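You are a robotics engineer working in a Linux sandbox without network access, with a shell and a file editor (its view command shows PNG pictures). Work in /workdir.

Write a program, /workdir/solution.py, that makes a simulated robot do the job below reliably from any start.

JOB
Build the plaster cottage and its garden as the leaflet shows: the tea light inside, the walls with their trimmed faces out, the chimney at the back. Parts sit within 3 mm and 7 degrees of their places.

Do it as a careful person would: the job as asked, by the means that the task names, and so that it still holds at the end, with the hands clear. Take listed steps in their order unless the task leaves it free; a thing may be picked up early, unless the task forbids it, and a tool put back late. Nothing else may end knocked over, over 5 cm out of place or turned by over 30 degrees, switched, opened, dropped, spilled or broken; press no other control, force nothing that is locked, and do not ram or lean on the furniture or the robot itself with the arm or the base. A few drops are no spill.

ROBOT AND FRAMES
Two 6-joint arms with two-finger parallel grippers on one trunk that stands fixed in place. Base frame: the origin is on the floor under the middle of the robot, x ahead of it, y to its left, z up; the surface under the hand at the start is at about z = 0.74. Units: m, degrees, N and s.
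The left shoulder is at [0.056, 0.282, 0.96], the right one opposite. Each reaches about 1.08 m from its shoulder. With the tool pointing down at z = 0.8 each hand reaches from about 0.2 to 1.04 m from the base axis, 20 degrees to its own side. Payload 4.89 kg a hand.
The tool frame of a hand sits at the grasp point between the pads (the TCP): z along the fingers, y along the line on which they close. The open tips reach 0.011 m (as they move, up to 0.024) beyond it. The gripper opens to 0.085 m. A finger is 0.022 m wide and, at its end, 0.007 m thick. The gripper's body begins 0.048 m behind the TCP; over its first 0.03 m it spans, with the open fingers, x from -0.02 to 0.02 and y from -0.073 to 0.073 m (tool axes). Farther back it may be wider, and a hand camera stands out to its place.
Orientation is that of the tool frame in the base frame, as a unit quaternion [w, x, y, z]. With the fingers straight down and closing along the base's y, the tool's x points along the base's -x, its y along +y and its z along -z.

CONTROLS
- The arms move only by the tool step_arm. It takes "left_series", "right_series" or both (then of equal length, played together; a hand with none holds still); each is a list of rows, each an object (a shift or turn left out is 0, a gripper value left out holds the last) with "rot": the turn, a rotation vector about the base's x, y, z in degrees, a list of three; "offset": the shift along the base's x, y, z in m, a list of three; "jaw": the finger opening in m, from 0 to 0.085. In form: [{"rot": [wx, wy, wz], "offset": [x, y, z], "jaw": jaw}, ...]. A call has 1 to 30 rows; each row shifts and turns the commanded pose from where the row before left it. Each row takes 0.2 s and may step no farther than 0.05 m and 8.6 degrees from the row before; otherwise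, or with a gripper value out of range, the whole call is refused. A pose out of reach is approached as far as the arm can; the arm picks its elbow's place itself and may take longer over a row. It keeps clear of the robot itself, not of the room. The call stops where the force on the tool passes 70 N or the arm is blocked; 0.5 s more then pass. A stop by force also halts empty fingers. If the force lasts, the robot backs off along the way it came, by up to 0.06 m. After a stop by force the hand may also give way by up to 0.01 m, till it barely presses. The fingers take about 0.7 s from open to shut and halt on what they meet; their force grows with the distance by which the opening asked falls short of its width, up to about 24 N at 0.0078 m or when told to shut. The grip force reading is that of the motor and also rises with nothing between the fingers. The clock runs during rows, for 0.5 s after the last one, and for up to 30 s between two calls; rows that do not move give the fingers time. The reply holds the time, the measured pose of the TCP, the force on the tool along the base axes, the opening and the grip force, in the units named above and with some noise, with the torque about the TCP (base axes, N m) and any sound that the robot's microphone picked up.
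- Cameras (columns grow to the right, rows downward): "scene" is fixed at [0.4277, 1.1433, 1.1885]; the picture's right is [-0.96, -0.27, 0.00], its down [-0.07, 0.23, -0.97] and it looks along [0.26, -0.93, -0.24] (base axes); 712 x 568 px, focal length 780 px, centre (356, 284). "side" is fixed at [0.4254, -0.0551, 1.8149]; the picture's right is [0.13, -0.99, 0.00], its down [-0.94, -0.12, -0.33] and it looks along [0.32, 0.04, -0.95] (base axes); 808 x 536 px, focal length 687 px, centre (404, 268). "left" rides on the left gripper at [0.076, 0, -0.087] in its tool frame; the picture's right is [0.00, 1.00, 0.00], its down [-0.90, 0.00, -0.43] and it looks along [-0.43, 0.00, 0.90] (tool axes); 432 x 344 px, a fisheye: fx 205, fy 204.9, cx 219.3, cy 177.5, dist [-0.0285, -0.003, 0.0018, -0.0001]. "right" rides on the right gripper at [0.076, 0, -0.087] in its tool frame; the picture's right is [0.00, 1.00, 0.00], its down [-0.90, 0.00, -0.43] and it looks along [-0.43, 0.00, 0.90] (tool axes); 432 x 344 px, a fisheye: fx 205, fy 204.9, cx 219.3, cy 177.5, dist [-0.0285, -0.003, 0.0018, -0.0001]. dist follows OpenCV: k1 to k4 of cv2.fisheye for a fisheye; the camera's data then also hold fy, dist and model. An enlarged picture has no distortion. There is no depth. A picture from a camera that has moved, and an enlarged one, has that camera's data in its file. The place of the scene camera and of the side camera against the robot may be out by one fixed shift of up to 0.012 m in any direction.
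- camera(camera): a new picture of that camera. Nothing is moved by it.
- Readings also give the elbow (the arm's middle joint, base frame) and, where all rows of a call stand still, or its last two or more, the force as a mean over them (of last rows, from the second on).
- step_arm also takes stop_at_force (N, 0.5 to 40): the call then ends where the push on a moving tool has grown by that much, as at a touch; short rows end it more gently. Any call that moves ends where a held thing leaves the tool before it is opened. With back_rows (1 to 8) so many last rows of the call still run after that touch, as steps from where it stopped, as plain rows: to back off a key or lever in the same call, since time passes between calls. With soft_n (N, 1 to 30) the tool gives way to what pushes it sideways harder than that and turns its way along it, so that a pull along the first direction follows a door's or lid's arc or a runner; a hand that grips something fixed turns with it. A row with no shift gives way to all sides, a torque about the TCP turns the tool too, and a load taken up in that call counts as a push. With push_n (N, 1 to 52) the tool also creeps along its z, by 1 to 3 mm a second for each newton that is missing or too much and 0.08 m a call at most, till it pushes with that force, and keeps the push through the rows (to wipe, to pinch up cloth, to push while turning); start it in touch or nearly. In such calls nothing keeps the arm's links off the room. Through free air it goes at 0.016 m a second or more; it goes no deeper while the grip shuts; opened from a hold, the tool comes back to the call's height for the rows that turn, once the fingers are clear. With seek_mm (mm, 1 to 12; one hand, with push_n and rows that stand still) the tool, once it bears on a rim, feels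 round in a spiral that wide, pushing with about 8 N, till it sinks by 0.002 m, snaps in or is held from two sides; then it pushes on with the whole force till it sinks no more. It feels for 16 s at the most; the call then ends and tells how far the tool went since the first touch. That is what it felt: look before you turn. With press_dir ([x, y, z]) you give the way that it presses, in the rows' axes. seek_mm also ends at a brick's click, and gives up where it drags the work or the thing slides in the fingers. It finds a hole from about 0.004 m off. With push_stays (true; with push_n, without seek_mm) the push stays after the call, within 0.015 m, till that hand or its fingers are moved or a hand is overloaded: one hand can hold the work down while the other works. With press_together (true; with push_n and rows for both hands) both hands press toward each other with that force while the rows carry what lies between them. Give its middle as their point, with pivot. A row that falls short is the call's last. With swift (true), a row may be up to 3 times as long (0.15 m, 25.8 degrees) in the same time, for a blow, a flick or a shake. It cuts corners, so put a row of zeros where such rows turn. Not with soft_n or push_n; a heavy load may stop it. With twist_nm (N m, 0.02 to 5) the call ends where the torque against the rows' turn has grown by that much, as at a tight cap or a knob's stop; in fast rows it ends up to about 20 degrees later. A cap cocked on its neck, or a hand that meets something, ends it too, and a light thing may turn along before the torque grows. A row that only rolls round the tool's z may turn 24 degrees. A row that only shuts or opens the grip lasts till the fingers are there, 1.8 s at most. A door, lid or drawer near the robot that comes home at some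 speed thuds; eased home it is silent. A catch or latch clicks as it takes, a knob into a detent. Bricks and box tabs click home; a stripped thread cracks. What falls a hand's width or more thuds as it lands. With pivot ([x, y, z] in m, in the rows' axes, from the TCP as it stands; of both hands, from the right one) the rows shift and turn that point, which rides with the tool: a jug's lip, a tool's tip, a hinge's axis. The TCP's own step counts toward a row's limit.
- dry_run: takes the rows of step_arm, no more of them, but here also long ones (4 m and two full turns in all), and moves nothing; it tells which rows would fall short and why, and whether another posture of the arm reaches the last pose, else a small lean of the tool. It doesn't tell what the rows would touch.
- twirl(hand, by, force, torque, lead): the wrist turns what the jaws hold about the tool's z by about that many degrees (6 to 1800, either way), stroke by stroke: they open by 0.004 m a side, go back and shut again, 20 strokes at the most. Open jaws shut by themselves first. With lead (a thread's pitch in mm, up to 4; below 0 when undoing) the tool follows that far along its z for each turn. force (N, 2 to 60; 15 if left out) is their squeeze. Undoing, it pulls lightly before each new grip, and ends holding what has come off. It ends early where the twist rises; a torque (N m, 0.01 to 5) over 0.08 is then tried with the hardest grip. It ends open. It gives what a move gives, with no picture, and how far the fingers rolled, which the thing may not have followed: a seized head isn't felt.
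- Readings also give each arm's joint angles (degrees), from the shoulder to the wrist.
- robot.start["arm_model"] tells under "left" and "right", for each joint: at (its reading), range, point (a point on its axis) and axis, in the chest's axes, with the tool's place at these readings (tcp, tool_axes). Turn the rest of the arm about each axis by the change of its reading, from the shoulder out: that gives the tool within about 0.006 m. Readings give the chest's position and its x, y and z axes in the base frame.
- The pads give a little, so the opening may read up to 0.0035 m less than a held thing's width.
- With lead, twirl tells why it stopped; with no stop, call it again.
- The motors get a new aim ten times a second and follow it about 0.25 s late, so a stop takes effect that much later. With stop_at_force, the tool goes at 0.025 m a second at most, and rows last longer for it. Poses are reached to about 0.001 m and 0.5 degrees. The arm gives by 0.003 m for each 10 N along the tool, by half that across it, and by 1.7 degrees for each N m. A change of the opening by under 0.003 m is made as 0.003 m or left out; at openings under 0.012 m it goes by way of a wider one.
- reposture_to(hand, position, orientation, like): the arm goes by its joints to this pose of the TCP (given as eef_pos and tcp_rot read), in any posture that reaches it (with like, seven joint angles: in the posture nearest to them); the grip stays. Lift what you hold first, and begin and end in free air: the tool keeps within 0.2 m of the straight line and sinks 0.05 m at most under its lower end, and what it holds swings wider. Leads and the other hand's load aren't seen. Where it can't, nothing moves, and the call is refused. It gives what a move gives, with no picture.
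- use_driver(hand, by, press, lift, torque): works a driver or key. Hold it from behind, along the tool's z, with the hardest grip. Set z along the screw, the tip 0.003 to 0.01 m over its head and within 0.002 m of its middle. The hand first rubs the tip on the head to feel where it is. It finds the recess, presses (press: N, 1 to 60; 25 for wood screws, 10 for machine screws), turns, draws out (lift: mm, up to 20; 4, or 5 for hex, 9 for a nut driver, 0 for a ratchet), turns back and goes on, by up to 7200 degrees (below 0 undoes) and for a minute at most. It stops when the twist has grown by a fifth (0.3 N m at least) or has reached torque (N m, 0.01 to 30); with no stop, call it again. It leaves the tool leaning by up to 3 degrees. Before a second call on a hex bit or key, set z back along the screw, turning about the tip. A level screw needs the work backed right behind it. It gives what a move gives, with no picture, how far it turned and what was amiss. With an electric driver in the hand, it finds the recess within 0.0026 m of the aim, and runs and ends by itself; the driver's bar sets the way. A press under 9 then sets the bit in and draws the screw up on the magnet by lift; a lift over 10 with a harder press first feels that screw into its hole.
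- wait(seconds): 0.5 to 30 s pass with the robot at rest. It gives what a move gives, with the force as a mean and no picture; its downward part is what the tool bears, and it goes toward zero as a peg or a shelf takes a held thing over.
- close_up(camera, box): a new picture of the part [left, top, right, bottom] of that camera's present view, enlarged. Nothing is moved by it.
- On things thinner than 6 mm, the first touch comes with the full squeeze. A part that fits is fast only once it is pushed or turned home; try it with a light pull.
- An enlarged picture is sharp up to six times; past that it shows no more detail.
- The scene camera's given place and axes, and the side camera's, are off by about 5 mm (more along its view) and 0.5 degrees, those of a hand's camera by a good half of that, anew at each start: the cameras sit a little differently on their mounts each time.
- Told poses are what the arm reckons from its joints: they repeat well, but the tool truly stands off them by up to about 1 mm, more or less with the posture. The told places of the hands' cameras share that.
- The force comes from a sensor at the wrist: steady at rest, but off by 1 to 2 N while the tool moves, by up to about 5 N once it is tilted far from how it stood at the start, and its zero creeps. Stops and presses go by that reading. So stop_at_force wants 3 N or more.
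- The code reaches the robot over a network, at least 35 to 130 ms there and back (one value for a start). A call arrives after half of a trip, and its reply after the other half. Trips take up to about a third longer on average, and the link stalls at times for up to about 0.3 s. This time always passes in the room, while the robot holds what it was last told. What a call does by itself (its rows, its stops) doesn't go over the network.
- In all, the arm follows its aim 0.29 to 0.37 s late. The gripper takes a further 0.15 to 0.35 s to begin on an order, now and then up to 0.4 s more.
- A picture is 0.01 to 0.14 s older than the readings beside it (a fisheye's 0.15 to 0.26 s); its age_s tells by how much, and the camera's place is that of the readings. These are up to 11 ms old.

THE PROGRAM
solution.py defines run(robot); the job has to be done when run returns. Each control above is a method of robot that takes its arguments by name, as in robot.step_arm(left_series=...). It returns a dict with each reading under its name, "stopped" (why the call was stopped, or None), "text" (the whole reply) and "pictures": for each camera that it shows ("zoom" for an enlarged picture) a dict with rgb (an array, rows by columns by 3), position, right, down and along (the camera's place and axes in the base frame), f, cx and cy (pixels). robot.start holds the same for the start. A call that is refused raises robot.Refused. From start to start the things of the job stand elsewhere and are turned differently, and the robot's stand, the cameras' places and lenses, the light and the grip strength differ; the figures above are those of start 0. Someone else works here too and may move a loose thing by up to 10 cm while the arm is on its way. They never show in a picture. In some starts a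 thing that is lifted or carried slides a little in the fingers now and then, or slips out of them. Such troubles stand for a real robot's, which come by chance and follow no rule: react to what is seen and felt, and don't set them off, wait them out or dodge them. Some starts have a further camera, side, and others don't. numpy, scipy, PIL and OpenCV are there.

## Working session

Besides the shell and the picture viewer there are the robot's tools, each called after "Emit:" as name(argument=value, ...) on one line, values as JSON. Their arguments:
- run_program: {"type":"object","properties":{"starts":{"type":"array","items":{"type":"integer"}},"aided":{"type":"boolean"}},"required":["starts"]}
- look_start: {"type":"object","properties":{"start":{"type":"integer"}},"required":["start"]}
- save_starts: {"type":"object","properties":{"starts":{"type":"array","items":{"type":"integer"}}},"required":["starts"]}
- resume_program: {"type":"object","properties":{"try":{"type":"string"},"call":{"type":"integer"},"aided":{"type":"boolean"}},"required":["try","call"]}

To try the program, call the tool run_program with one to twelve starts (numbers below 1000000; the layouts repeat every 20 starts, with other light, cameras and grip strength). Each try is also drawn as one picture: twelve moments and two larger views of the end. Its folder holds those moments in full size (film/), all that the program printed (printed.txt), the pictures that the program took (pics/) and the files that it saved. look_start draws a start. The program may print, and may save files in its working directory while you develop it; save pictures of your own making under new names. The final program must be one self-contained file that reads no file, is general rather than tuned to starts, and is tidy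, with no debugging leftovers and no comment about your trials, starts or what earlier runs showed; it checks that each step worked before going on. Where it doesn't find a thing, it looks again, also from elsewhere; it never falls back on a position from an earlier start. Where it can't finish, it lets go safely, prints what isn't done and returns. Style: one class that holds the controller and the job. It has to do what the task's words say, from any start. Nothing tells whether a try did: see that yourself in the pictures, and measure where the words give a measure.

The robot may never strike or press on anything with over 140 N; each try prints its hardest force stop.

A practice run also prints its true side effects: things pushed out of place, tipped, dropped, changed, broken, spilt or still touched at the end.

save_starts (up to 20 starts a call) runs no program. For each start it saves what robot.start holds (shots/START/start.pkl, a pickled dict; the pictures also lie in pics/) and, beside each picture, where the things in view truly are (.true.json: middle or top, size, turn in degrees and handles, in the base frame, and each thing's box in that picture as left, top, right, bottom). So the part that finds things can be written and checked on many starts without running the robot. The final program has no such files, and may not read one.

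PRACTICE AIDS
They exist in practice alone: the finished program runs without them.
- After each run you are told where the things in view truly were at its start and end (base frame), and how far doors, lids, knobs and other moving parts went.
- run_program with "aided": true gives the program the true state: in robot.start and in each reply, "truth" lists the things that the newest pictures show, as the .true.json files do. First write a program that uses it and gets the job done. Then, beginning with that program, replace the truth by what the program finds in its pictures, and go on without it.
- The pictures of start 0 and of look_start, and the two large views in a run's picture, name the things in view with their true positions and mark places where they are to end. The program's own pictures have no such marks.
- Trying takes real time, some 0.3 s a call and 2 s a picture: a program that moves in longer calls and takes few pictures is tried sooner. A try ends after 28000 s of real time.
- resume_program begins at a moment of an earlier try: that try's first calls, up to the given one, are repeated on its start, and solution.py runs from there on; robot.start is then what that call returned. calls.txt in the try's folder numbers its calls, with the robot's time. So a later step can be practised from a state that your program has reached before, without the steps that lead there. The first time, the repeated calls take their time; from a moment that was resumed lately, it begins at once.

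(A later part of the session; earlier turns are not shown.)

```bash
cd /workdir && cat src/c_vision.py src/d_find.py
```

```text
# ---------------------------------------------------------------- pictures

# Hue (from, to, in degrees) and least saturation of each colour, once the table is made grey.
HUES = {"green": (88, 135, 0.22), "pale green": (60, 140, 0.10), "leaf": (112, 165, 0.30), "lime": (58, 94, 0.45),
        "red": (-22, 19, 0.42), "amber": (22, 58, 0.28), "wood": (18, 66, 0.13), "blue": (185, 240, 0.25)}


def make_view(picture, mount, balance):
    """A picture with its camera's pose; mount corrects the told pose and balance the colour cast."""
    told = np.eye(4)
    told[:3, :3] = Rotation.from_matrix(np.c_[picture["right"], picture["down"], picture["along"]]).as_matrix()
    told[:3, 3] = picture["position"]
    rgb = np.asarray(picture["rgb"], np.float32) * np.asarray(balance, np.float32)
    tones = cv2.GaussianBlur(rgb @ np.float32([[0.3, 1.0, 0.4], [0.5, -1.0, 0.4], [0.2, 0.0, -0.8]]), (0, 0), 0.8)
    slopes = [cv2.Scharr(tones, cv2.CV_32F, *order, scale=1 / 32) for order in ((1, 0), (0, 1))]
    grain = float(np.median(length(np.dstack(slopes))))
    return Record(rgb=rgb, told=told, camera=told @ mount, slopes=slopes, grain=max(grain, 0.35), masks={},
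                  hsv=cv2.cvtColor(cv2.GaussianBlur(rgb, (0, 0), 0.8), cv2.COLOR_RGB2HSV),
                  size=np.array(rgb.shape[1::-1]), focal=np.array([picture["f"], picture.get("fy", picture["f"])]),
                  centre=np.array([picture["cx"], picture["cy"]]) - 0.5,
                  bend=np.array(picture["dist"]) if picture.get("model") == "fisheye" else None)


def bent(angles, bend):
    return angles * np.polyval([*bend[::-1], 1], angles ** 2)


def project(view, points):
    local = carry(invert(view.camera), points)
    if view.bend is None:
        flat = local[..., :2] / np.maximum(local[..., 2:], 1e-4)
    else:
        flat = unit(local[..., :2]) * bent(np.arctan2(length(local[..., :2]), local[..., 2]), view.bend)[..., None]
    return flat * view.focal + view.centre


def rays(view, pixels):
    flat = (np.asarray(pixels, float) - view.centre) / view.focal
    if view.bend is None:
        angles = np.arctan(length(flat))
    else:
        angles = length(flat)
        for _ in range(8):
            angles = angles + length(flat) - bent(angles, view.bend)
    return np.concatenate([unit(flat) * np.sin(angles)[..., None], np.cos(angles)[..., None]], -1) @ view.camera[:3, :3].T


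def on_level(view, pixels, height):
    """Where the rays of the pixels meet a level plane."""
    ways = rays(view, pixels)
    return view.camera[:3, 3] + ways * ((height - view.camera[2, 3]) / np.minimum(ways[..., 2:], -1e-3))


def in_view(view, pixels, border=2):
    return ((pixels > border) & (pixels < view.size - 1 - border)).all(axis=-1)


def read(image, pixels):
    """Values of an image at a table of pixels."""
    return cv2.remap(image, np.asarray(pixels, np.float32), None, cv2.INTER_LINEAR, borderMode=cv2.BORDER_REPLICATE)


def colour_mask(view, colour):
    """From 0 to 1, how well each pixel has the colour."""
    if colour not in view.masks:
        hue, saturation, value = cv2.split(view.hsv)
        if colour.startswith("not "):
            mask = 1 - colour_mask(view, colour[4:])
        elif colour == "dark":
            mask = np.clip((0.55 - value / cv2.dilate(value, np.ones((3, 3)), iterations=20)) / 0.15, 0, 1)
        elif colour == "grey":
            mask = np.clip((0.30 - saturation) / 0.08, 0, 1) * np.clip((value - 55) / 20, 0, 1)
        else:
            low, high, least = HUES[colour]
            inside = (high - low) / 2 - np.abs(wrap(hue - (low + high) / 2, 360))
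            mask = np.clip(inside / 6 + 0.5, 0, 1) * np.clip((saturation / least - 0.75) * 2, 0, 1) * (value > 25)
        view.masks[colour] = mask.astype(np.float32)
    return view.masks[colour]


def covered(eye, points, planes, margin):
    """Which points a convex piece, grown by the margin, hides from the eye."""
    at_point = points @ planes[:, :3].T + planes[:, 3] - margin
    change = (eye - points) @ planes[:, :3].T
    crossing = -at_point / np.where(np.abs(change) < 1e-9, 1e-9, change)
    enter = np.where(change < -1e-9, crossing, 0).max(axis=1)
    leave = np.where(change >= -1e-9, crossing, 1).min(axis=1)
    return enter < np.minimum(leave, 1)


def unhidden(view, points, blockers):
    """Which points are in the picture and behind none of the blockers (pose, solid, margin)."""
    seen = in_view(view, project(view, points))
    ways = unit(points - view.camera[:3, 3])
    for frame, solid, margin in blockers:
        centres = carry(frame, solid.centres) - view.camera[:3, 3]
        close = length(centres) ** 2 - np.maximum(ways @ centres.T, 0) ** 2 < (solid.radii + 2 * abs(margin)) ** 2
        back = invert(frame)
        for k in np.flatnonzero(close.any(axis=0)):
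            chosen = np.flatnonzero(close[:, k] & seen)
            seen[chosen] = ~covered(carry(back, view.camera[:3, 3]), carry(back, points[chosen]), solid.planes[k], margin)
    return seen


def colour_scores(view, shape, frames, blockers=(), colours=None):
    """For each of the shape's colours and each pose, how well its spots lie on that colour in the picture."""
    frames = np.asarray(frames)
    scores = []
    for colour in colours or shape.marks:
        marks = shape.marks[colour]
        points = marks[:, :3] @ frames[:, :3, :3].transpose(0, 2, 1) + frames[:, None, :3, 3]
        normals = marks[:, 3:] @ frames[:, :3, :3].transpose(0, 2, 1)
        seen = (unit(view.camera[:3, 3] - points) * normals).sum(axis=-1) > 0.15
        seen[seen] = unhidden(view, points[seen], blockers)
        hits = (read(colour_mask(view, colour), project(view, points)) * seen).sum(axis=1)
        scores.append((hits + 0.05) / (seen.sum(axis=1) + 0.1))
    return np.array(scores)


# ---------------------------------------------------------------- fitting a shape to the edges in a picture

USUAL_SLIDE = np.array([2 * MM, 2.5 * MM, 1.2 * DEG])


def visible_edges(view, shape, frame, blockers, wanted=True):
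    """The shape's edge samples that the view shows: their points, pixels and normals in the picture."""
    toward = unit(carry(invert(frame), view.camera[:3, 3]) - shape.points)
    first, second = (toward * shape.first).sum(axis=1), (toward * shape.second).sum(axis=1)
    chosen = np.flatnonzero(np.where(shape.outline_only, first * second < 0, np.maximum(first, second) > 0.03) & wanted)
    own = [(frame, shape.solid, -0.1 * MM)] if len(shape.pieces) > 1 else []
    chosen = chosen[unhidden(view, carry(frame, shape.points[chosen]), [*own, *blockers])]
    points = carry(frame, shape.points[chosen])
    pixels = project(view, points)
    along = project(view, points + shape.directions[chosen] @ frame[:3, :3].T * MM) - pixels
    scale = view.focal[0] * MM / length(points - view.camera[:3, 3])
    keep = length(along) > 0.25 * scale
    return points[keep], pixels[keep], unit(along[keep])[:, ::-1] * [1, -1]


def edge_peaks(view, pixels, normals, reach):
    """Offsets and strengths (0 to 1) of the picture's edges along each normal, one column for each pixel step."""
    steps = np.arange(-reach - 3, reach + 4)
    at = pixels[:, None] + steps[None, :, None] * normals[:, None]
    beside = normals[:, None, ::-1] * [1.5, -1.5]
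    dx, dy = (sum(read(slope, at + k * beside) for k in (-1, 0, 1)) / 3 for slope in view.slopes)
    nx, ny = normals[:, None, :1], normals[:, None, 1:]
    across, along = length(dx * nx + dy * ny), length(dy * nx - dx * ny)
    before, here, after = across[:, 2:-4], across[:, 3:-3], across[:, 4:-2]
    sharp = here - np.minimum(across[:, :-6], across[:, 6:]) - view.grain
    peak = (here >= before) & (here > after) & (here > 2 * along[:, 3:-3]) & (sharp > 0) & in_view(view, at[:, 3:-3])
    offsets = steps[3:-3] + 0.5 * (before - after) / np.minimum(before - 2 * here + after, -1e-6) * peak
    return offsets, np.where(peak, sharp / (np.abs(sharp) + 3 * view.grain), 0)


def motion(view, points, pixels, normals, pivot):
    """Pixels by which each edge sample moves across its edge, for each shift and turn in the pivot's axes."""
    axes = pivot[:3, :3].T
    ways = [np.broadcast_to(axis, points.shape) for axis in axes] + [np.cross(axis, points - pivot[:3, 3]) for axis in axes]
    return np.stack([((project(view, points + 1e-5 * way) - pixels) * normals).sum(axis=1) / 1e-5 for way in ways], axis=1)


def nearest_peaks(offsets, strengths, expected, width):
    """For each sample the offset of its likeliest edge, and a weight that fades with the distance."""
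    weights = strengths * np.exp(-0.5 * ((offsets - expected[:, None]) / width) ** 2)
    best = weights.argmax(axis=1)[:, None]
    return np.take_along_axis(offsets, best, 1)[:, 0], np.take_along_axis(weights, best, 1)[:, 0]


def best_guess(offsets, strengths, moves, spans):
    """Of many changes within the spans, the one that lays most samples on edges."""
    count = min(5000, 25 ** len(spans))
    guesses = np.random.default_rng(0).uniform(-1, 1, (count, len(spans))) * spans
    guesses[0] = 0
    width = max(1.0, 0.7 * float(np.sqrt(((moves * spans) ** 2).sum(axis=1).mean())) / count ** (1 / len(spans)))
    reach = offsets.shape[1] // 2
    worth = np.zeros_like(strengths)
    for step in range(-int(2.5 * width) - 1, int(2.5 * width) + 2):
        worth = np.maximum(worth, np.roll(strengths, step, axis=1) * np.exp(-0.5 * (step / width) ** 2))
    columns = np.clip(np.rint(guesses @ moves.T).astype(int) + reach, 0, 2 * reach)
    scores = worth[np.arange(len(moves)), columns].mean(axis=1) * (1 - 0.03 * ((guesses / spans) ** 2).mean(axis=1))
    return guesses[scores.argmax()], width


def fit(view, shape, start, spans, blockers=(), pivot=None):
    """The pose near start at which the shape's edges lie on the picture's.

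    spans gives how far it may shift and turn along the pivot's axes (upright through the shape if left out);
    a span of 0 locks that freedom. share tells how much of the visible edge was found.
    """
    spans = np.array(spans, float)
    free = spans > 0
    pivot = pose(carry(start, shape.middle)) if pivot is None else pivot
    change = np.zeros(6)
    found = Record(pose=start, share=0.0, count=0, change=change)
    for scope in (1, 0.3, 0, 0):
        points, pixels, normals = visible_edges(view, shape, found.pose, blockers)
        if len(points) < 12:
            return Record(pose=start, share=0.0, count=0, change=np.zeros(6))
        moves = motion(view, points, pixels, normals, pivot @ pose(change[:3]))[:, free]
        reach = int(min(80, np.percentile(np.abs(moves) @ spans[free], 90) * scope)) + 4
        offsets, strengths = edge_peaks(view, pixels, normals, reach)
        step, width = best_guess(offsets, strengths, moves, spans[free] * scope) if scope else (np.zeros(free.sum()), 1.0)
        prior = np.diag((2 / spans[free]) ** 2)
        for width in (1.5 * width, width, max(0.9, width / 2), max(0.9, width / 2)):
            target, weights = nearest_peaks(offsets, strengths, moves @ step, width)
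            step = np.linalg.solve((moves.T * weights) @ moves + prior, (moves.T * weights) @ target - prior @ change[free])
        change[free] += step
        target, weights = nearest_peaks(offsets, strengths, moves @ step, 1.5)
        found = Record(pose=pivot @ pose(change[:3], change[3:]) @ invert(pivot) @ start, change=change,
                       share=float(np.minimum(weights / 0.5, 1).mean()), count=len(points))
    return found


def steps_along(profile):
    """Places and strengths (0 to 1) of the sharp steps in a row of colours."""
    slope = length(np.gradient(cv2.GaussianBlur(np.log(profile + 15), (1, 0), 0, sigmaY=0.8), axis=0))
    before, here, after = slope[2:-4], slope[3:-3], slope[4:-2]
    sharp = here - np.maximum(np.minimum(slope[:-6], slope[6:]), np.median(slope))
    peaks = np.flatnonzero((here >= before) & (here > after) & (sharp > 0.35 * here))
    places = peaks + 3 + 0.5 * (before - after)[peaks] / (before - 2 * here + after)[peaks]
    return places, sharp[peaks] / (sharp[peaks] + 0.012)


def fit_edge_on(view, shape, start, pads):
    """The pose of a panel that may have slid and turned between the pads, seen edge on.

    Its corners show as steps in the colours along its edge, and no other step may lie between them.
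    """
    middles = (np.abs(shape.directions[:, 1]) > 0.9) & (np.abs(shape.points[:, 1]) < 0.1 * MM)
    corners = carry(invert(pads), visible_edges(view, shape, start, [view.fingers], middles)[0])
    eye = carry(invert(pads), view.camera[:3, 3]) * [1, 0, 1]

    def bearings(changes):
        dx, dz, turn = changes.T[..., None]
        x, z = corners[:, 0], corners[:, 2]
        return np.arctan2(x * np.cos(turn) + z * np.sin(turn) + dx - eye[0], z * np.cos(turn) - x * np.sin(turn) + dz - eye[2]) * view.focal[0]

    if len(corners) < 2:
        return Record(pose=start, share=0.0, change=np.zeros(3))
    corners = corners[np.argsort(bearings(np.zeros(3)))]
    known = bearings(np.zeros(3))
    line = np.arange(known[0] - 0.2 * view.focal[0], known[-1] + 0.2 * view.focal[0])
    ways = np.c_[np.sin(line / view.focal[0]), 0 * line, np.cos(line / view.focal[0])]
    strip = eye + (np.interp(line, known, length(corners - eye))[:, None] * ways)[:, None] + box([0], np.linspace(-2.2, 2.2, 11), [0]) * MM
    places, strengths = steps_along(read(view.rgb, project(view, carry(pads, strip))).mean(axis=1))
    places += line[0]
    fine = np.arange(line[0], line[-1], 0.25)
    worth = (strengths * np.exp(-0.5 * ((fine[:, None] - places) / 1.3) ** 2)).max(axis=1, initial=0)
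    passed = np.r_[0, np.cumsum(strengths ** 2)]
    changes = box(np.linspace(-8, 8, 49), np.linspace(-6, 10, 41), np.linspace(-8, 8, 41)) * [MM, MM, DEG]
    at = np.sort(bearings(changes), axis=1)
    strays = np.maximum(passed[np.searchsorted(places, at[:, 1:] - 3)] - passed[np.searchsorted(places, at[:, :-1] + 3)], 0)
    scores = np.interp(at, fine, worth).sum(axis=1) - 0.7 * strays.sum(axis=1) - 0.16 * length(changes / USUAL_SLIDE)
    change = changes[scores.argmax()]
    for _ in range(3):
        at = bearings(change)
        moves = (bearings(change + np.eye(3) * 1e-6) - at).T / 1e-6
        target, weights = nearest_peaks(np.r_[places, 0] - at[:, None], np.r_[strengths, 0], np.zeros(len(at)), 1.5)
        prior = np.diag(0.25 / USUAL_SLIDE ** 2)
        change = change + np.linalg.solve((moves.T * weights) @ moves + prior, (moves.T * weights) @ target - prior @ change)
    return Record(pose=pads @ pose((change[0], 0, change[1]), (0, change[2], 0)) @ invert(pads) @ start, change=change,
                  share=float(np.minimum(weights / 0.5, 1).mean()), weights=weights, places=places, strengths=strengths, at=at)


def calibrate(views, shape, frame, mount, table, blockers):
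    """The camera's true seat on its hand, and the shape's pose, from several views of it standing on the table."""
    prior = np.diag(1 / np.array([3 * MM] * 3 + [0.4 * DEG] * 3 + [0.05, 0.05, 1.0 * MM, 1e-6, 1e-6, 0.2]) ** 2)
    sightings = []
    for view, hiding in zip(views, blockers):
        view.camera = view.told @ mount
        seen = fit(view, shape, frame, [9 * MM, 9 * MM, 5 * MM, 0, 0, 2 * DEG], hiding).pose
        seen = fit(view, shape, seen, [1.5 * MM, 1.5 * MM, 3 * MM, DEG, DEG, DEG / 2], hiding)
        if seen.share > 0.4:
            points, pixels, normals = visible_edges(view, shape, seen.pose, hiding)
            target, weights = nearest_peaks(*edge_peaks(view, pixels, normals, 4), np.zeros(len(points)), 1.0)
            sightings.append((view, carry(invert(seen.pose), points), pixels + normals * target[:, None], normals, weights))
    for _ in range(4 if sightings else 0):
        known = np.r_[mount[:3, 3], turn_between(np.eye(4), mount), 0, 0, frame[2, 3] - table, np.cross(UP, frame[:3, 2])[:2], 0]
        matrix, side = prior.copy(), -prior @ known
        for view, local, goal, normals, weights in sightings:
            view.camera = view.told @ mount
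            points = carry(frame, local)
            pixels = project(view, points)
            moves = np.c_[-motion(view, points, pixels, normals, view.camera), motion(view, points, pixels, normals, pose(frame[:3, 3]))]
            weights = weights * 150 / weights.sum()
            matrix += (moves.T * weights) @ moves
            side += (moves.T * weights) @ ((goal - pixels) * normals).sum(axis=1)
        step = np.linalg.solve(matrix, side)
        mount = mount @ pose(step[:3], step[3:6])
        frame = pose(frame[:3, 3] + step[6:9], step[9:]) @ pose(-frame[:3, 3]) @ frame
    return mount, frame, len(sightings)


def colour_balance(view, table, tint):
    """Gains for red, green and blue that give the table its usual tint."""
    pixels = project(view, box(np.linspace(0.58, 1.0, 22), np.linspace(-0.55, 0.55, 56), [table]))
    colours = read(view.rgb, pixels[in_view(view, pixels, 30)][None])[0]
    colours = colours[(colours.min(axis=1) > 50) & (colours.max(axis=1) < 250)]
    if len(colours) < 50:
        return np.ones(3)
    return tint / np.median(colours / colours[:, 1:2], axis=0)


# ---------------------------------------------------------------- finding things

# What gives each kind away: a colour, its height (mm) and the least and most area of its patch (mm squared).
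CLUES = {"base": ("green", 16, 9000, 60000), "rack": ("wood", 25, 9000, 80000), "leaflet": ("red", 52, 600, 4000),
         "roof": ("red", 40, 3000, 22000), "tree": ("leaf", 42, 400, 2400), "toadstool": ("red", 30, 300, 1500),
         "frog": ("lime", 8, 250, 1500), "light": ("amber", 26, 8, 250), "chimney": ("dark", 25, 30, 400)}
# The least turn after which a kind looks the same again; 0 for round ones.
PERIODS = {"light": 0, "tree": 0, "toadstool": 0, "chimney": 90 * DEG, "rack": 180 * DEG}


def period(kind):
    return PERIODS.get(kind, 360 * DEG)


def patches(view, colour, height, least, most):
    """Where patches of the colour with a fitting area lie, taken to be at that height."""
    mask = (colour_mask(view, colour) > 0.5).astype(np.uint8)
    _, _, figures, middles = cv2.connectedComponentsWithStats(mask)
    corners = on_level(view, middles[1:, None] + [(0, 0), (1, 0), (0, 1)], height)
    slant = np.abs(rays(view, middles[1:])[:, 2])
    areas = figures[1:, 4] * length(np.cross(corners[:, 1] - corners[:, 0], corners[:, 2] - corners[:, 0])) * slant
    return corners[(areas > least) & (areas < most) & (slant > 0.3), 0]


def scan(view, shape, colours, anchor, point, yaws, reach):
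    """For each yaw the upright pose with the best colours that has the shape's anchor near the point; best first."""
    frames = np.array([shifted(upright(0, 0, 0, yaw) @ pose(-anchor), point) for yaw in yaws])
    for scope in (reach, reach / 3):
        steps = np.linspace(-scope, scope, 7)
        offsets = box(steps, steps, [0])
        tried = np.repeat(frames[:, None], len(offsets), axis=1)
        tried[..., :3, 3] += offsets
        scores = colour_scores(view, shape, tried.reshape(-1, 4, 4), [view.fingers], colours).mean(axis=0).reshape(len(frames), -1)
        weights = np.exp((scores - scores.max(axis=1, keepdims=True)) / 0.01)
        frames[:, :3, 3] += weights @ offsets / weights.sum(axis=1, keepdims=True)
    best = scores.max(axis=1)
    return [frames[k] for k in np.argsort(-best) if best[k] > max(0.5, best.max() - 0.1)]


def judge(view, kind, frame, shift, turn, blockers):
    """Fits a thing that stands on a level and rates its edges and colours together, from 0 to 1."""
    shape = SHAPES[kind]
    found = fit(view, shape, frame, [shift, shift, 0, 0, 0, turn if period(kind) else 0], blockers)
    scores = colour_scores(view, shape, [found.pose], blockers)
    found.merit = found.share * (scores.mean() + scores.min()) / 2
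    found.whole = unhidden(view, carry(found.pose, shape.points[::3]), blockers).mean()
    return found


def search(view, kind, table, blockers, wanted):
    """Things of this kind that stand on the table in the view, best first; wanted tells where to consider them."""
    colour, height, least, most = CLUES[kind]
    shape, results = SHAPES[kind], []
    anchor = np.array([0.125, 0.03, height * MM] if kind == "leaflet" else [0, 0, height * MM])
    step = 30 * DEG if shape.radius < 0.1 else 15 * DEG
    yaws = np.arange(0, period(kind) or step, step)
    colours = [colour] if kind == "roof" else None
    for point in filter(wanted, patches(view, colour, table + height * MM, least * MM ** 2, most * MM ** 2)):
        frames = scan(view, shape, colours, anchor, point, yaws, min(shape.radius / 3, 0.045))
        tries = [judge(view, kind, frame, min(shape.radius / 5, 0.02), step * 0.7, blockers) for frame in frames[:8]]
        results += sorted(tries, key=lambda found: -found.merit)[:1]
    return sorted(results, key=lambda found: -found.merit)


def rack_contents(view, frame, blockers):
    """The rack's pose, turned the right way round, and the kind and fit of the panel in each slot."""
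    options = []
    for rack, gables in product((frame, frame @ upright(0, 0, 0, np.pi)), permutations(("door gable", "heart gable"))):
        kinds = (*gables, "wall", "wall", "fence", "fence")
        slots = [rack @ upright(x * MM, y * MM, FLOOR * MM) for _, x, y in RACK_SLOTS]
        panels = []
        for k, (kind, slot) in enumerate(zip(kinds, slots)):
            others = [(slots[j], SHAPES[kinds[j]].solid, 2 * MM) for j in range(len(slots)) if j != k]
            tries = [judge(view, kind, slot @ upright(0, 0, 0, yaw), 2 * MM, 2 * DEG, blockers + others)
                     for yaw in ((0,) if kind == "fence" else (0, np.pi))]
            panels.append((kind, max(tries, key=lambda found: found.merit)))
        options.append((sum(found.merit for _, found in panels), rack, panels))
    return max(options, key=lambda option: option[0])[1:]


def table_end(view, table):
    """The y of the straight dark step where the table ends on the right, or None."""
    ys = np.arange(-0.45, -1.1, -0.003)
    points = box(np.linspace(0.66, 1.16, 40), ys, [table])
    brightness = np.log(read(view.rgb, project(view, points).reshape(40, -1, 2)).mean(axis=2) + 10)
    seen = unhidden(view, points, [view.fingers]).reshape(40, -1)
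    steps = np.median((brightness[:, :-4] - brightness[:, 4:]) * (seen[:, :-4] & seen[:, 4:]), axis=0)
    return ys[steps.argmax() + 2] if steps.max() > 0.06 else None
```

```bash
cd /workdir && cat src/e_arm.py src/f_plan.py
```

```text
# ---------------------------------------------------------------- the arms and the room around them

SHOULDERS = {"right": np.array([0.06, -0.42, 0.96]), "left": np.array([0.06, 0.42, 0.96])}
UPPER_ARM, FOREARM, WRIST_ASIDE, WRIST_AHEAD, HAND_LENGTH = 0.425, 0.392, 0.134, 0.1, 0.242
LINK_RADIUS, MOST_ROLL, MOST_TILT, LEAST_SPARE = 0.06, 168 * DEG, 56 * DEG, 5 * MM
ROW_SHIFT, ROW_TURN, ROWS_A_CALL = 0.045, 8.2 * DEG, 30


def wrist_axes(hand, positions, along):
    """The wrist's centre, the axis that leads to it, and the normal of the arm's plane toward the outside."""
    side = np.sign(SHOULDERS[hand][1])
    wrist = positions - HAND_LENGTH * along
    out = wrist - SHOULDERS[hand]
    bearing = np.arctan2(out[..., 1], out[..., 0]) + side * np.arcsin(np.minimum(WRIST_ASIDE / length(out[..., :2]), 1))
    across = np.stack([-np.sin(bearing), np.cos(bearing), np.zeros_like(bearing)], axis=-1)
    return wrist, unit(np.cross(along, across)), side * across


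def posture(hand, tools):
    """For tool poses: the reach to spare, the last joint's roll, the tool's tilt and points along the links."""
    along, facing = tools[..., :3, 2], -tools[..., :3, 0]
    wrist, ahead, outward = wrist_axes(hand, tools[..., :3, 3], along)
    bend = wrist - WRIST_AHEAD * ahead
    end = bend + WRIST_ASIDE * outward
    span = length(end - SHOULDERS[hand])[..., None]
    way = (end - SHOULDERS[hand]) / span
    foot = np.minimum((span ** 2 + UPPER_ARM ** 2 - FOREARM ** 2) / (2 * span), UPPER_ARM)
    elbow = SHOULDERS[hand] + foot * way + np.sqrt(UPPER_ARM ** 2 - foot ** 2) * unit(UP - way * way[..., 2:])
    return Record(spare=UPPER_ARM + FOREARM - span[..., 0], tilt=np.arccos(np.clip(-along[..., 2], -1, 1)),
                  roll=np.arctan2((facing * np.cross(along, ahead)).sum(axis=-1), (facing * ahead).sum(axis=-1)),
                  links=np.stack([wrist, bend, end, (2 * end + elbow) / 3, (end + 2 * elbow) / 3, elbow], axis=-2))


def strain(hand, tools):
    """How awkward tool poses are for the arm; endless where it can't take them."""
    arm = posture(hand, tools)
    cost = (arm.tilt / (22 * DEG)) ** 2 + (0.015 / np.maximum(arm.spare, 1e-6)) ** 2 + (arm.roll / (170 * DEG)) ** 2
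    return np.where((arm.spare > LEAST_SPARE) & (np.abs(arm.roll) < MOST_ROLL) & (arm.tilt < MOST_TILT), cost, np.inf)


def within_reach(hand, tool, spare=0.015):
    """The pose, drawn level toward the shoulder as far as the arm needs."""
    inward = unit((SHOULDERS[hand] - tool[:3, 3]) * [1, 1, 0]) * 3 * MM
    for _ in range(120):
        if posture(hand, tool).spare >= spare:
            break
        tool = shifted(tool, inward)
    return tool


def between(hand, start, end, step=ROW_SHIFT):
    """Poses on a straight line, a row apart, that roll the way round which the last joint allows."""
    rolls = posture(hand, np.array([start, end])).roll
    count = max(1, int(np.ceil(length(end[:3, 3] - start[:3, 3]) / step)))
    while True:
        shares = np.linspace(0, 1, count + 1)[:, None]
        positions, along = (start[:3, k] + shares * (end[:3, k] - start[:3, k]) for k in (3, 2))
        along, roll = unit(along), rolls[0] + shares * (rolls[1] - rolls[0])
        ahead = wrist_axes(hand, positions, along)[1]
        facing = np.cos(roll) * ahead + np.sin(roll) * np.cross(along, ahead)
        tools = np.tile(np.eye(4), (count + 1, 1, 1))
        tools[:, :3] = np.stack([-facing, np.cross(facing, along), along, positions], axis=-1)
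        widest = Rotation.from_matrix(tools[1:, :3, :3] @ tools[:-1, :3, :3].transpose(0, 2, 1)).magnitude().max()
        if widest <= ROW_TURN:
            return list(tools[1:])
        count = max(count + 1, int(count * widest / ROW_TURN))


def make_obstacle(corners):
    """A convex piece together with all that lies under it, so that the way up from a clear pose is clear too."""
    corners = np.vstack([corners, corners * [1, 1, 0]])
    return Record(planes=hull_planes(corners), low=corners.min(axis=0), high=corners.max(axis=0))


def clearance(points, obstacles, limit):
    """The least distance between points and obstacles, up to the limit."""
    least, low, high = limit, points.min(axis=0) - limit, points.max(axis=0) + limit
    for obstacle in obstacles:
        if (obstacle.low < high).all() and (obstacle.high > low).all():
            near = points[((points > obstacle.low - limit) & (points < obstacle.high + limit)).all(axis=1)]
            least = min(least, outside(obstacle.planes, near).min(initial=limit))
    return least


def room_for(hand, tools, skin, obstacles, limit=0.03):
    """The least clearance of the arm's links and of points that ride on the tool, over all these poses."""
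    tools = np.reshape(tools, (-1, 4, 4))
    points = skin @ tools[:, :3, :3].transpose(0, 2, 1) + tools[:, None, :3, 3]
    links = posture(hand, tools).links.reshape(-1, 3)
    return min(clearance(points.reshape(-1, 3), obstacles, limit), clearance(links, obstacles, limit + LINK_RADIUS) - LINK_RADIUS)


def aimed_at(target, yaw, tilt, distance, off_axis=16 * DEG):
    """The tool pose whose camera sees the target from that distance, along a ray tilted from the vertical."""
    tool = pointing_down(yaw, tilt - off_axis)
    return shifted(tool, target - carry(tool, CAMERA_PLACE + distance * np.array([-np.sin(off_axis), 0, np.cos(off_axis)])))


# ---------------------------------------------------------------- choosing grips

# Ways to take each kind: the point between the pads (mm), the turn of the line on which they close (degrees from y),
# the width, how far the tips reach past the point and how far the pads may sit to one side (mm), and a handicap.
GABLE_GRIPS = [((0, 0, 66), 0, 10, 14, 0, 0), ((20, 0, 56), 0, 10, 12, 0, 0.4), ((-20, 0, 56), 0, 10, 12, 0, 0.4)]
GRIPS = {
    "door gable": GABLE_GRIPS,
    "heart gable": GABLE_GRIPS,
    "wall": [((0, 0, 42), 0, 10, 11, 0, 0), ((16, 0, 44), 0, 10, 11, 0, 0.4), ((-16, 0, 44), 0, 10, 11, 0, 0.4)],
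    "fence": [((0, 0, 26), 0, 8, 10, 0, 0), ((13, 0, 26), 0, 8, 10, 0, 0.4), ((-13, 0, 26), 0, 8, 10, 0, 0.4),
              ((0, 0, 26), 90, 61, 8, 3, 2)],
    "roof": [((0, 0, 64), 90, 22, 8, 4, 0), ((0, 18, 64), 90, 22, 8, 4, 1), ((0, -18, 64), 90, 22, 8, 4, 1)],
    "chimney": [((0, 0, 25), 0, 24.8, 8, 4, 0)],
    "light": [((0, 0, 14.5), 0, 35.5, 4.5, 6, 0)],
    "tree": [((0, 0, 42), 0, 32.5, 8, 5, 0)],
    "toadstool": [((0, 0, 24), 0, 32, 7, 5, 0)],
    "frog": [((0, 2.75, 6.5), 0, 28, 3, 2, 0), ((0, 0, 6.5), 90, 38.2, 3, 6.5, 1.5)],
}
LEANS = (0, *(sign * lean for lean in (5, 10, 16, 22, 28, 35, 42, 50) for sign in (1, -1)))
# A roof that no square grip reaches is fetched nearer with the pads canted on its ridge.
CANTS = {"roof": (0, 6, -6, 11, -11, 16, -16)}
PLAY, LEAST_ROOM, HOVER = 9 * MM, 1.2 * MM, 45 * MM
CHANGE_OF_HANDS, RELAY = 0.4, 5.0
# For each sort of seat, in mm: how far over it a part begins to enter, under which height it is surely in,
# and how widely the hand may feel round for it.
FITS = {"slot": (8, 5.5, 4), "wall": (8, 5.5, 2), "chimney": (9, 6.5, 4), "roof": (14, 4, 0), "frog": (4, 10, 0), "table": (0, 10, 0)}


def make_spot(support, seat, sort, place=None):
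    entry, home, seek = FITS.get(sort, FITS["slot"])
    return Record(support=support, seat=seat, place=place, entry=entry * MM, home=home * MM, seek=seek)


def symmetries(kind):
    return [upright(0, 0, 0, yaw) for yaw in np.arange(0, 359 * DEG, period(kind) or 15 * DEG)]


@lru_cache(maxsize=None)
def grips_for(kind):
    """Every grip that suits a kind, with the tool's pose in the part's axes."""
    own = [make_obstacle(piece + UP) for piece in SHAPES[kind].pieces]
    grips = []
    for (point, axis, width, depth, aside, handicap), cant in product(GRIPS[kind], CANTS.get(kind, [0])):
        point, width, depth = np.array(point) * MM, width * MM, depth * MM
        opening = width + PLAY + abs(cant) * 0.5 * MM
        yaws = (axis, axis + 180) if period(kind) > np.pi else (axis,)
        for yaw, lean, side in product(yaws, LEANS, [0] if cant else {0, aside, -aside}):
            tool = upright(*point, yaw * DEG) @ pose(turn=(cant * DEG, 0, 0)) @ pointing_down(0, lean * DEG)
            tool = tool @ pose((side * MM, 0, depth - tip_reach(width)))
            too_low = max(0.0, point[2] - depth - carry(tool, gripper(width).skin)[:, 2].min() - abs(cant) * 0.3 * MM)
            tool = shifted(tool, UP * too_low)
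            if too_low < 0.4 * depth and clearance(carry(shifted(tool, UP), gripper(opening).skin), own, 0.01) > LEAST_ROOM:
                cost = handicap + 0.3 * bool(side) + 2 * too_low / depth + abs(cant)
                grips += [Record(tool=turn @ tool, width=width, opening=opening, handicap=cost, canted=bool(cant))
                          for turn in symmetries(kind)]
    return grips


def crowding(scene, hand, frame, grip):
    """The cost of the tight fit among the scene's obstacles when the part is gripped at this pose."""
    tool = frame @ grip.tool
    key = (hand, grip.opening, (np.round(tool, 4) + 0.0).tobytes())
    if key not in scene.known:
        room = room_for(hand, tool, np.vstack([gripper(grip.width).skin, gripper(grip.opening).skin]), scene.obstacles, 0.015)
        scene.known[key] = (3 * MM / room) ** 2 if room > LEAST_ROOM else np.inf
    return scene.known[key]


def best_move(scene, start, spot, limit):
    """The cheapest hand and grip that take the part from start to the spot, if any costs less than the limit."""
    grips, turns, best = grips_for(scene.kind), symmetries(scene.kind), None
    frames = np.array([start] + [spot.support.pose @ spot.seat @ turn for turn in turns])
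    tools = frames[:, None] @ np.array([grip.tool for grip in grips])
    handicaps = np.array([np.inf if grip.canted and spot.place else grip.handicap for grip in grips])
    for hand in HANDS:
        strains = np.maximum(strain(hand, tools), strain(hand, shifted(tools, UP * HOVER)) / 2)
        bounds = strains[0] + strains[1:] + handicaps + CHANGE_OF_HANDS * (hand != scene.hand)
        for j, k in zip(*np.unravel_index(np.argsort(bounds, axis=None), bounds.shape)):
            if not bounds[j, k] < limit:
                break
            cost = bounds[j, k] + crowding(scene, hand, start, grips[k])
            if cost < limit:
                cost += crowding(scene, hand, frames[j + 1], grips[k])
            if cost < limit:
                best, limit = Record(hand=hand, grip=grips[k], spot=spot, seat=spot.seat @ turns[j], cost=cost), cost
    return best


def first_move(scene, start, spot, rests):
    """The move to the spot, or to one of the resting spots where two moves are much easier than one."""
    best = best_move(scene, start, spot, np.inf)
    limit = (best.cost if best else 200) - RELAY
    for rest in rests if limit > 0 else ():
        second = best_move(scene, rest.support.pose @ rest.seat, spot, limit)
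        first = second and best_move(scene, start, rest, limit - second.cost)
        if first:
            best, limit = first, first.cost + second.cost
            best.cost = limit + RELAY
    return best
```

```bash
cd /workdir && cat src/h_robot.py src/i_look.py
```

```text
# ---------------------------------------------------------------- the controller and the job

TABLE, TABLE_TINT = 0.74, np.array([0.93, 1.0, 1.05])
NEAREST_WALL = -0.55
TRAVEL_LEVEL = 0.125
PARKS = {"right": (0.36, -0.33, 1.05), "left": (0.33, 0.48, 1.05)}
TILES = [(0.93, -0.28), (0.93, -0.5), (0.93, -0.72), (0.67, -0.72), (0.67, -0.5), (0.67, -0.28), (0.67, -0.05), (0.93, -0.05),
         (0.93, 0.18), (0.67, 0.18)]
TILE_RADIUS = 0.175
KIT = ("leaflet", "base", "rack", "roof", "tree", "tree", "toadstool", "frog", "light", "chimney")
FURNISHINGS = ("leaflet", "base", "rack")
SURE, LIKELY = 0.5, 0.3
TOUCH, DRIFT_GAIN = 4.0, 0.25
TRIAL_LEANS = [(0, 0), (0.12, 0.12), (-0.12, -0.12), (-0.12, 0.12), (0.12, -0.12)]
SQUEEZE, APPROACH = 5 * MM, 8 * MM
BETWEEN_GABLES = 60 * MM
NUDGES = (0, 0, 1.2, -1.2, 2.4, -2.4)
ATTEMPTS = 6


class Setback(Exception):
    """A step didn't work out."""


class CottageBuilder:
    def __init__(self, robot):
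        self.robot, self.readings = robot, robot.start
        self.hands = {}
        for name in HANDS:
            lens, tool = make_view(robot.start["pictures"][name], np.eye(4), 1), self.tool(name)
            self.hands[name] = Record(name=name, aim=tool, opening=WIDEST, lens=lens, seat=invert(tool) @ lens.told,
                                      mount=np.eye(4), balance=colour_balance(lens, TABLE, TABLE_TINT), calibrated=False)
        self.hand = None
        self.load = None
        self.things = []
        self.table = Record(pose=upright(0, 0, TABLE), kind="table")
        for kind in KIT:
            self.add(kind)
        self.leaflet, self.base, self.rack = self.things[:3]
        self.wall = min(NEAREST_WALL, posture("right", self.tool("right")).links[:, 1].min() - LINK_RADIUS - 0.025)

    # ------------------------------------------------------------ what is known of the things

    def add(self, kind, frame=None, support=None):
        thing = Record(kind=kind, shape=SHAPES[kind], pose=None, support=support, place=None, lost=True, obstacles=[])
        self.things.append(thing)
        if frame is not None:
            self.settle(thing, frame)

    def settle(self, thing, frame):
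        """Notes a thing's pose; what stands on it goes with it."""
        for other in self.things:
            if other.support is thing:
                self.settle(other, frame @ invert(thing.pose) @ other.pose)
        touchable = UP * 2 * MM * (thing is self.base)
        thing.pose, thing.lost = frame, False
        thing.obstacles = [make_obstacle(carry(frame, piece) - touchable) for piece in thing.shape.pieces]

    def obstacles(self, but=None):
        room = [box((0, 2), (-2, 2), [TABLE]), box((-1, 2), (-2, self.wall), [3])]
        standing = [thing for thing in self.things if thing is not but and not (self.load and thing is self.load.part)]
        return [make_obstacle(piece) for piece in room] + [piece for thing in standing for piece in thing.obstacles]

    def blockers(self, view, but=None):
        return [view.fingers] + [(thing.pose, thing.shape.solid, 1.5 * MM) for thing in self.things if thing is not but and not thing.lost]

    # ------------------------------------------------------------ moving

    def tool(self, name=None):
        name = name or self.hand.name
        w, x, y, z = self.readings[name + "_tcp_rot"]
        return pose(self.readings[name + "_eef_pos"], Rotation.from_quat([x, y, z, w]).as_rotvec())

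    def gap(self):
        return self.readings[self.hand.name + "_gripper_width"]

    def play(self, tools, **options):
        """Sends one row for each pose; False if the robot stopped on the way."""
        rows = [{"offset": (end - start)[:3, 3].tolist(), "rot": (turn_between(start, end) / DEG).tolist(), "jaw": self.hand.opening}
                for start, end in zip([self.hand.aim, *tools], tools)]
        self.hand.aim = tools[-1]
        for first in range(0, len(rows), ROWS_A_CALL):
            self.readings = self.robot.step_arm(**{self.hand.name + "_series": rows[first:first + ROWS_A_CALL]}, **options)
            if self.readings["stopped"]:
                self.hand.aim = self.tool()
                return False
        return True

    def near(self, goal):
        return length((goal - self.tool())[:3, 3]) < 2 * MM and length(turn_between(self.tool(), goal)) < DEG

    def go(self, *stops, step=ROW_SHIFT):
        """Moves through free air by way of these poses and comes to rest at the last."""
        for _ in range(3):
            tools = [self.hand.aim]
            for stop in stops:
                tools += between(self.hand.name, tools[-1], stop, step)
            if not self.play(tools[1:] + [stops[-1]]):
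                raise Setback("the arm was stopped: " + self.readings["stopped"])
            for _ in range(4):
                if self.near(stops[-1]):
                    self.hand.aim = blend(self.hand.aim, self.tool(), DRIFT_GAIN)
                    return
                self.readings = self.robot.wait(seconds=0.5)
            self.hand.aim, stops = self.tool(), stops[-1:]
        raise Setback("the arm fell short")

    def line_up(self, goal, point):
        """Puts a point that rides with the tool closely over where the goal has it.

        The joints move in small jumps, so slightly different leans about that point are tried.
        """
        for k, lean in enumerate(TRIAL_LEANS):
            self.go(goal @ pose(point) @ pose(turn=(*np.radians(lean), 0)) @ pose(-point), step=0.01)
            if length((carry(self.tool(), point) - carry(goal, point))[:2]) < (0.35 + 0.07 * k) * MM:
                break

    def feel(self, depth, step):
        """Moves straight down; False if something is met on the way."""
        start = self.hand.aim
        free = self.play(between(self.hand.name, start, shifted(start, -UP * depth), step), stop_at_force=TOUCH)
        if not free:
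            self.hand.aim = shifted(start, UP * (self.tool() - start)[2, 3])
        return free

    def set_fingers(self, opening):
        self.hand.opening = opening
        self.play([self.hand.aim])

    def cargo(self):
        """Points on the hand and on what it holds, in the tool's axes."""
        if self.load is None:
            return gripper(self.hand.opening).skin
        shape = self.load.part.shape
        return np.vstack([gripper(self.load.grip.width).skin, carry(self.load.held, np.vstack([shape.corners, shape.points]))])

    def aloft(self, tool, level=TRAVEL_LEVEL):
        """The pose, raised till the hand and its load are at that level over the table, and within reach."""
        lowest = carry(tool, self.cargo())[:, 2].min()
        return within_reach(self.hand.name, shifted(tool, UP * max(0.0, TABLE + level - lowest)))

    def above(self, tool, least):
        """The nearest pose over this one, at least so much higher, where the hand and its load are well clear."""
        skin, obstacles = self.cargo() if self.load else np.vstack([self.cargo(), gripper(WIDEST).skin]), self.obstacles()
        for lift in np.arange(least, 0.16, 0.01):
            raised = within_reach(self.hand.name, shifted(tool, UP * lift), LEAST_SPARE)
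            if clearance(carry(raised, skin), obstacles, 0.02) > 0.011:
                break
        return raised

    def rise(self, least=0.02):
        self.go(self.above(self.hand.aim, least), step=0.012)

    def travel(self, goal):
        """Moves to a pose in free air, over the top of everything unless it is close by."""
        name, start, skin, obstacles = self.hand.name, self.hand.aim, self.cargo(), self.obstacles()
        levels = (0, TRAVEL_LEVEL, 0.18, 0.24, 0.3)[int(length((goal - start)[:2, 3]) > 0.08):]
        wanted = min(0.02, room_for(name, [start, goal], skin, obstacles) - 2 * MM)
        for inward, level in product((0, 0.12), levels):
            first, last = self.aloft(start, level), self.aloft(goal, level)
            drawn = [shifted(tool, unit(-tool[:3, 3] * [1, 1, 0]) * inward) for tool in (first, last) if inward]
            stops = [start, first, *drawn, last, goal]
            stops = [start] + [stop for before, stop in zip(stops, stops[1:]) if not np.allclose(before, stop)]
            tools = np.array([start] + [tool for pair in zip(stops, stops[1:]) for tool in between(name, *pair, 0.015)])
            if posture(name, tools).spare.min() > LEAST_SPARE / 2 and room_for(name, tools, skin, obstacles) >= wanted:
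                return self.go(*stops[1:] or [goal])
        raise Setback("no clear way for the hand")

    def park(self):
        self.hand.opening = WIDEST
        self.travel(shifted(pointing_down(), PARKS[self.hand.name]))

    def use(self, name):
        """Makes this the working hand, with the other one out of its way."""
        if self.hand is None:
            self.hand = self.hands[HANDS[1 - HANDS.index(name)]]
        if self.hand.name != name:
            self.park()
            self.hand = self.hands[name]

    # ------------------------------------------------------------ looking

    def preview(self, tool):
        """The geometry of the whole picture that the hand's camera would take from a tool pose."""
        lens = self.hand.lens
        return Record(camera=tool @ self.hand.seat @ self.hand.mount, size=lens.size, focal=lens.focal, centre=lens.centre, bend=lens.bend)

    def picture(self, points=None):
        """A new view; enlarged to frame the points, if any are given."""
        if points is None:
            picture = self.robot.camera(camera=self.hand.name)["pictures"][self.hand.name]
        else:
            whole = self.preview(self.tool())
            pixels = np.clip(project(whole, points), 0, whole.size)
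            low, high = pixels.min(axis=0), pixels.max(axis=0)
            half = np.clip((high - low).max() / 2, 36, 140)
            middle = np.clip((low + high) / 2, half, whole.size - half)
            frame = np.rint(np.r_[middle - half, middle + half]).astype(int).tolist()
            picture = self.robot.close_up(camera=self.hand.name, box=frame)["pictures"]["zoom"]
        view = make_view(picture, self.hand.mount, self.hand.balance)
        view.tool = view.told @ invert(self.hand.seat)
        view.fingers = (view.tool, gripper(self.gap()).solid, 2 * MM)
        if self.load:
            self.load.part.pose = view.tool @ self.load.held
        return view

    @staticmethod
    def bearing(name, point):
        out = point - SHOULDERS[name]
        return np.arctan2(out[1], out[0])

    def station(self, name, target, yaws, tilts, distances):
        """The easiest pose from which a hand's camera is aimed at the target, or None; yaws count from the arm's bearing."""
        tools = np.array([aimed_at(target, *choice) for choice in product(self.bearing(name, target) + yaws, tilts, distances)])
        costs = strain(name, tools)
        skin, obstacles = self.cargo() if self.load else gripper(WIDEST).skin, self.obstacles()
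        for k in np.argsort(costs, kind="stable")[:np.isfinite(costs).sum()]:
            if room_for(name, tools[k], skin, obstacles) > 0.02:
                return tools[k]
        return None

    def visit(self, target, tilts, distances):
        """Aims the camera at the target, with the other hand if this one can't; False if neither can."""
        for name in sorted(HANDS, key=lambda name: name != self.hand.name)[:1 if self.load else 2]:
            tool = self.station(name, target, np.radians([0, 25, -25, 50, -50, 80, -80]), np.radians(tilts), distances)
            if tool is not None:
                self.use(name)
                if not self.load:
                    self.hand.opening = WIDEST
                self.travel(tool)
                return True
        return False

    def calibrate(self, thing):
        """Finds how the working hand's camera truly sits, from several views of a thing; returns the last view."""
        target = carry(thing.pose, UP * PLATE * MM)
        square = wrap(heading(thing.pose) + np.pi / 2 - self.bearing(self.hand.name, target), np.pi) / DEG
        views = []
        for yaws, tilts, distance in (((-80, -60), (16, 28), 0.24), ((0,), (16, 28), 0.38), ((80, 60), (16, 28), 0.24),
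                                      ((square, square / 2), (36, 44), 0.29)):
            tool = self.station(self.hand.name, target, np.radians(yaws), np.radians(tilts), (distance, distance + 0.04))
            if tool is not None:
                self.travel(tool)
                views.append(self.picture(carry(thing.pose, np.vstack([thing.shape.corners * 1.1, (0, 0, 0.1)]))))
        mount, frame, count = calibrate(views, thing.shape, thing.pose, self.hand.mount, TABLE, [self.blockers(view, thing) for view in views])
        if count < 3:
            thing.lost = True
            raise Setback(f"the {thing.kind} isn't where it was")
        self.hand.mount, self.hand.calibrated = mount, True
        self.settle(thing, upright(*frame[:2, 3], TABLE, heading(frame)))
        views[-1].camera = views[-1].told @ mount
        return views[-1]

    def unexplained(self, view, point, thing):
        """Whether a patch of colour at this point may be the thing, given the others that are known."""
        others = [other for other in self.things if other is not thing and not other.lost and other.support is not thing]
        foot = np.array([[*point[:2], TABLE + 5 * MM]])
        return (0.4 < point[0] < 1.3 and self.wall < point[1] < 0.42
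                and clearance(foot, [piece for other in others for piece in other.obstacles], 0.02) > 8 * MM
                and unhidden(view, point[None], [view.fingers] + [(other.pose, other.shape.solid, 0) for other in others])[0])

    def sighting(self, view, thing):
        """The best sign of a lost thing in the view, or None."""
        blockers = [blocker for blocker in self.blockers(view)
                    if not any(other.support is thing and blocker[0] is other.pose for other in self.things)]
        results = search(view, thing.kind, TABLE, blockers, lambda point: self.unexplained(view, point, thing))
        for found in results:
            found.merit *= min(1.0, found.whole / (0.5 if thing.kind in FURNISHINGS else 0.95)) ** 2
            if thing is self.rack and thing.pose is not None and length(turn_between(thing.pose, found.pose)) > np.pi / 2:
                found.pose = found.pose @ upright(0, 0, 0, np.pi)
        return max(results, key=lambda found: found.merit, default=None)

    def look_for(self, things):
        """Searches the table tile by tile, from where the things were last seen, till none of them is lost."""
        last_seen = [tuple(thing.pose[:2, 3]) for thing in things if thing.lost and thing.pose is not None]
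        doubtful = []
        for x, y in last_seen + sorted(TILES, key=lambda tile: length(np.subtract(tile, last_seen[0])) if last_seen else 0):
            lost = [thing for thing in things if thing.lost]
            if not lost:
                break
            y = max(y, self.wall + 0.13)
            if not self.load:
                self.use("left" if y > 0.1 else "right")
            if not self.visit(np.array([x, y, TABLE]), (8, 16, 24, 32, 40, 48), (0.45,)):
                continue
            views = {}
            for thing in lost:
                wide = thing.kind in FURNISHINGS
                if wide not in views:
                    views[wide] = self.picture(None if wide else post(oval(x, y, TILE_RADIUS), [TABLE + 0.02]))
                found = self.sighting(views[wide], thing)
                if found and found.merit > SURE:
                    self.settle(thing, found.pose)
                elif found and found.merit > LIKELY:
                    doubtful.append((found, thing, views[wide]))
        for found, thing, view in sorted(doubtful, key=lambda entry: -entry[0].merit):
            if thing.lost and self.unexplained(view, carry(found.pose, thing.shape.middle), thing):
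                self.settle(thing, found.pose)

    def find_wall(self):
        if self.visit(np.array([*TILES[0], TABLE]), (8, 16), (0.45,)):
            end = table_end(self.picture(), TABLE)
            if end is not None:
                self.wall = min(self.wall, end - 0.02)

    def survey(self):
        """Finds whatever is lost or not yet known, and calibrates each hand's camera once."""
        self.look_for([self.base, self.rack] + [self.leaflet] * (not self.hands["right"].calibrated))
        if self.base.lost or self.rack.lost:
            raise Setback("the base or the rack can't be found")
        if not self.hands["left"].calibrated and not any(thing.support is self.rack for thing in self.things):
            for _, x, y in RACK_SLOTS:
                self.add("door gable", self.rack.pose @ upright(x * MM, y * MM, FLOOR * MM), self.rack)
        if not self.hands["right"].calibrated:
            self.use("right")
            self.calibrate(self.base)
        self.look_for([thing for thing in self.things if thing.kind not in FURNISHINGS])
        if not self.hands["left"].calibrated:
            self.use("left")
            view = self.calibrate(self.rack)
            self.things = [thing for thing in self.things if thing.support is not self.rack]
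            frame, panels = rack_contents(view, self.rack.pose, self.blockers(view))
            self.settle(self.rack, frame)
            for kind, found in panels:
                self.add(kind, found.pose, self.rack)

    def confirm(self, view, thing, shift=8 * MM, turn=8 * DEG):
        """Renews a thing's pose from the view; False if it isn't there."""
        found = judge(view, thing.kind, thing.pose, shift, turn, self.blockers(view, thing))
        if found.merit > LIKELY:
            self.settle(thing, found.pose)
        return found.merit > LIKELY

    def inspect(self, part):
        """Renews a part's pose from close by, and that of the base or rack that it stands on."""
        for tilts in ((16, 26, 36, 46), (4, 30, 42)):
            middle = carry(part.pose, part.shape.middle)
            if not self.visit(middle, tilts, np.array([0.16, 0.2, 0.25]) + part.shape.radius):
                break
            reach = part.shape.radius + (0.05 if part.support else 0.015)
            view = self.picture(middle + box(*[(-reach * 0.7, reach * 0.7)] * 3))
            if part.support and not self.confirm(view, part.support, 8 * MM, 3 * DEG):
                continue
            if self.confirm(view, part, *((3 * MM, 4 * DEG) if part.support else ())):
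                return
        lost = part.support or part
        lost.lost = True
        raise Setback(f"the {lost.kind} isn't where it was")
```

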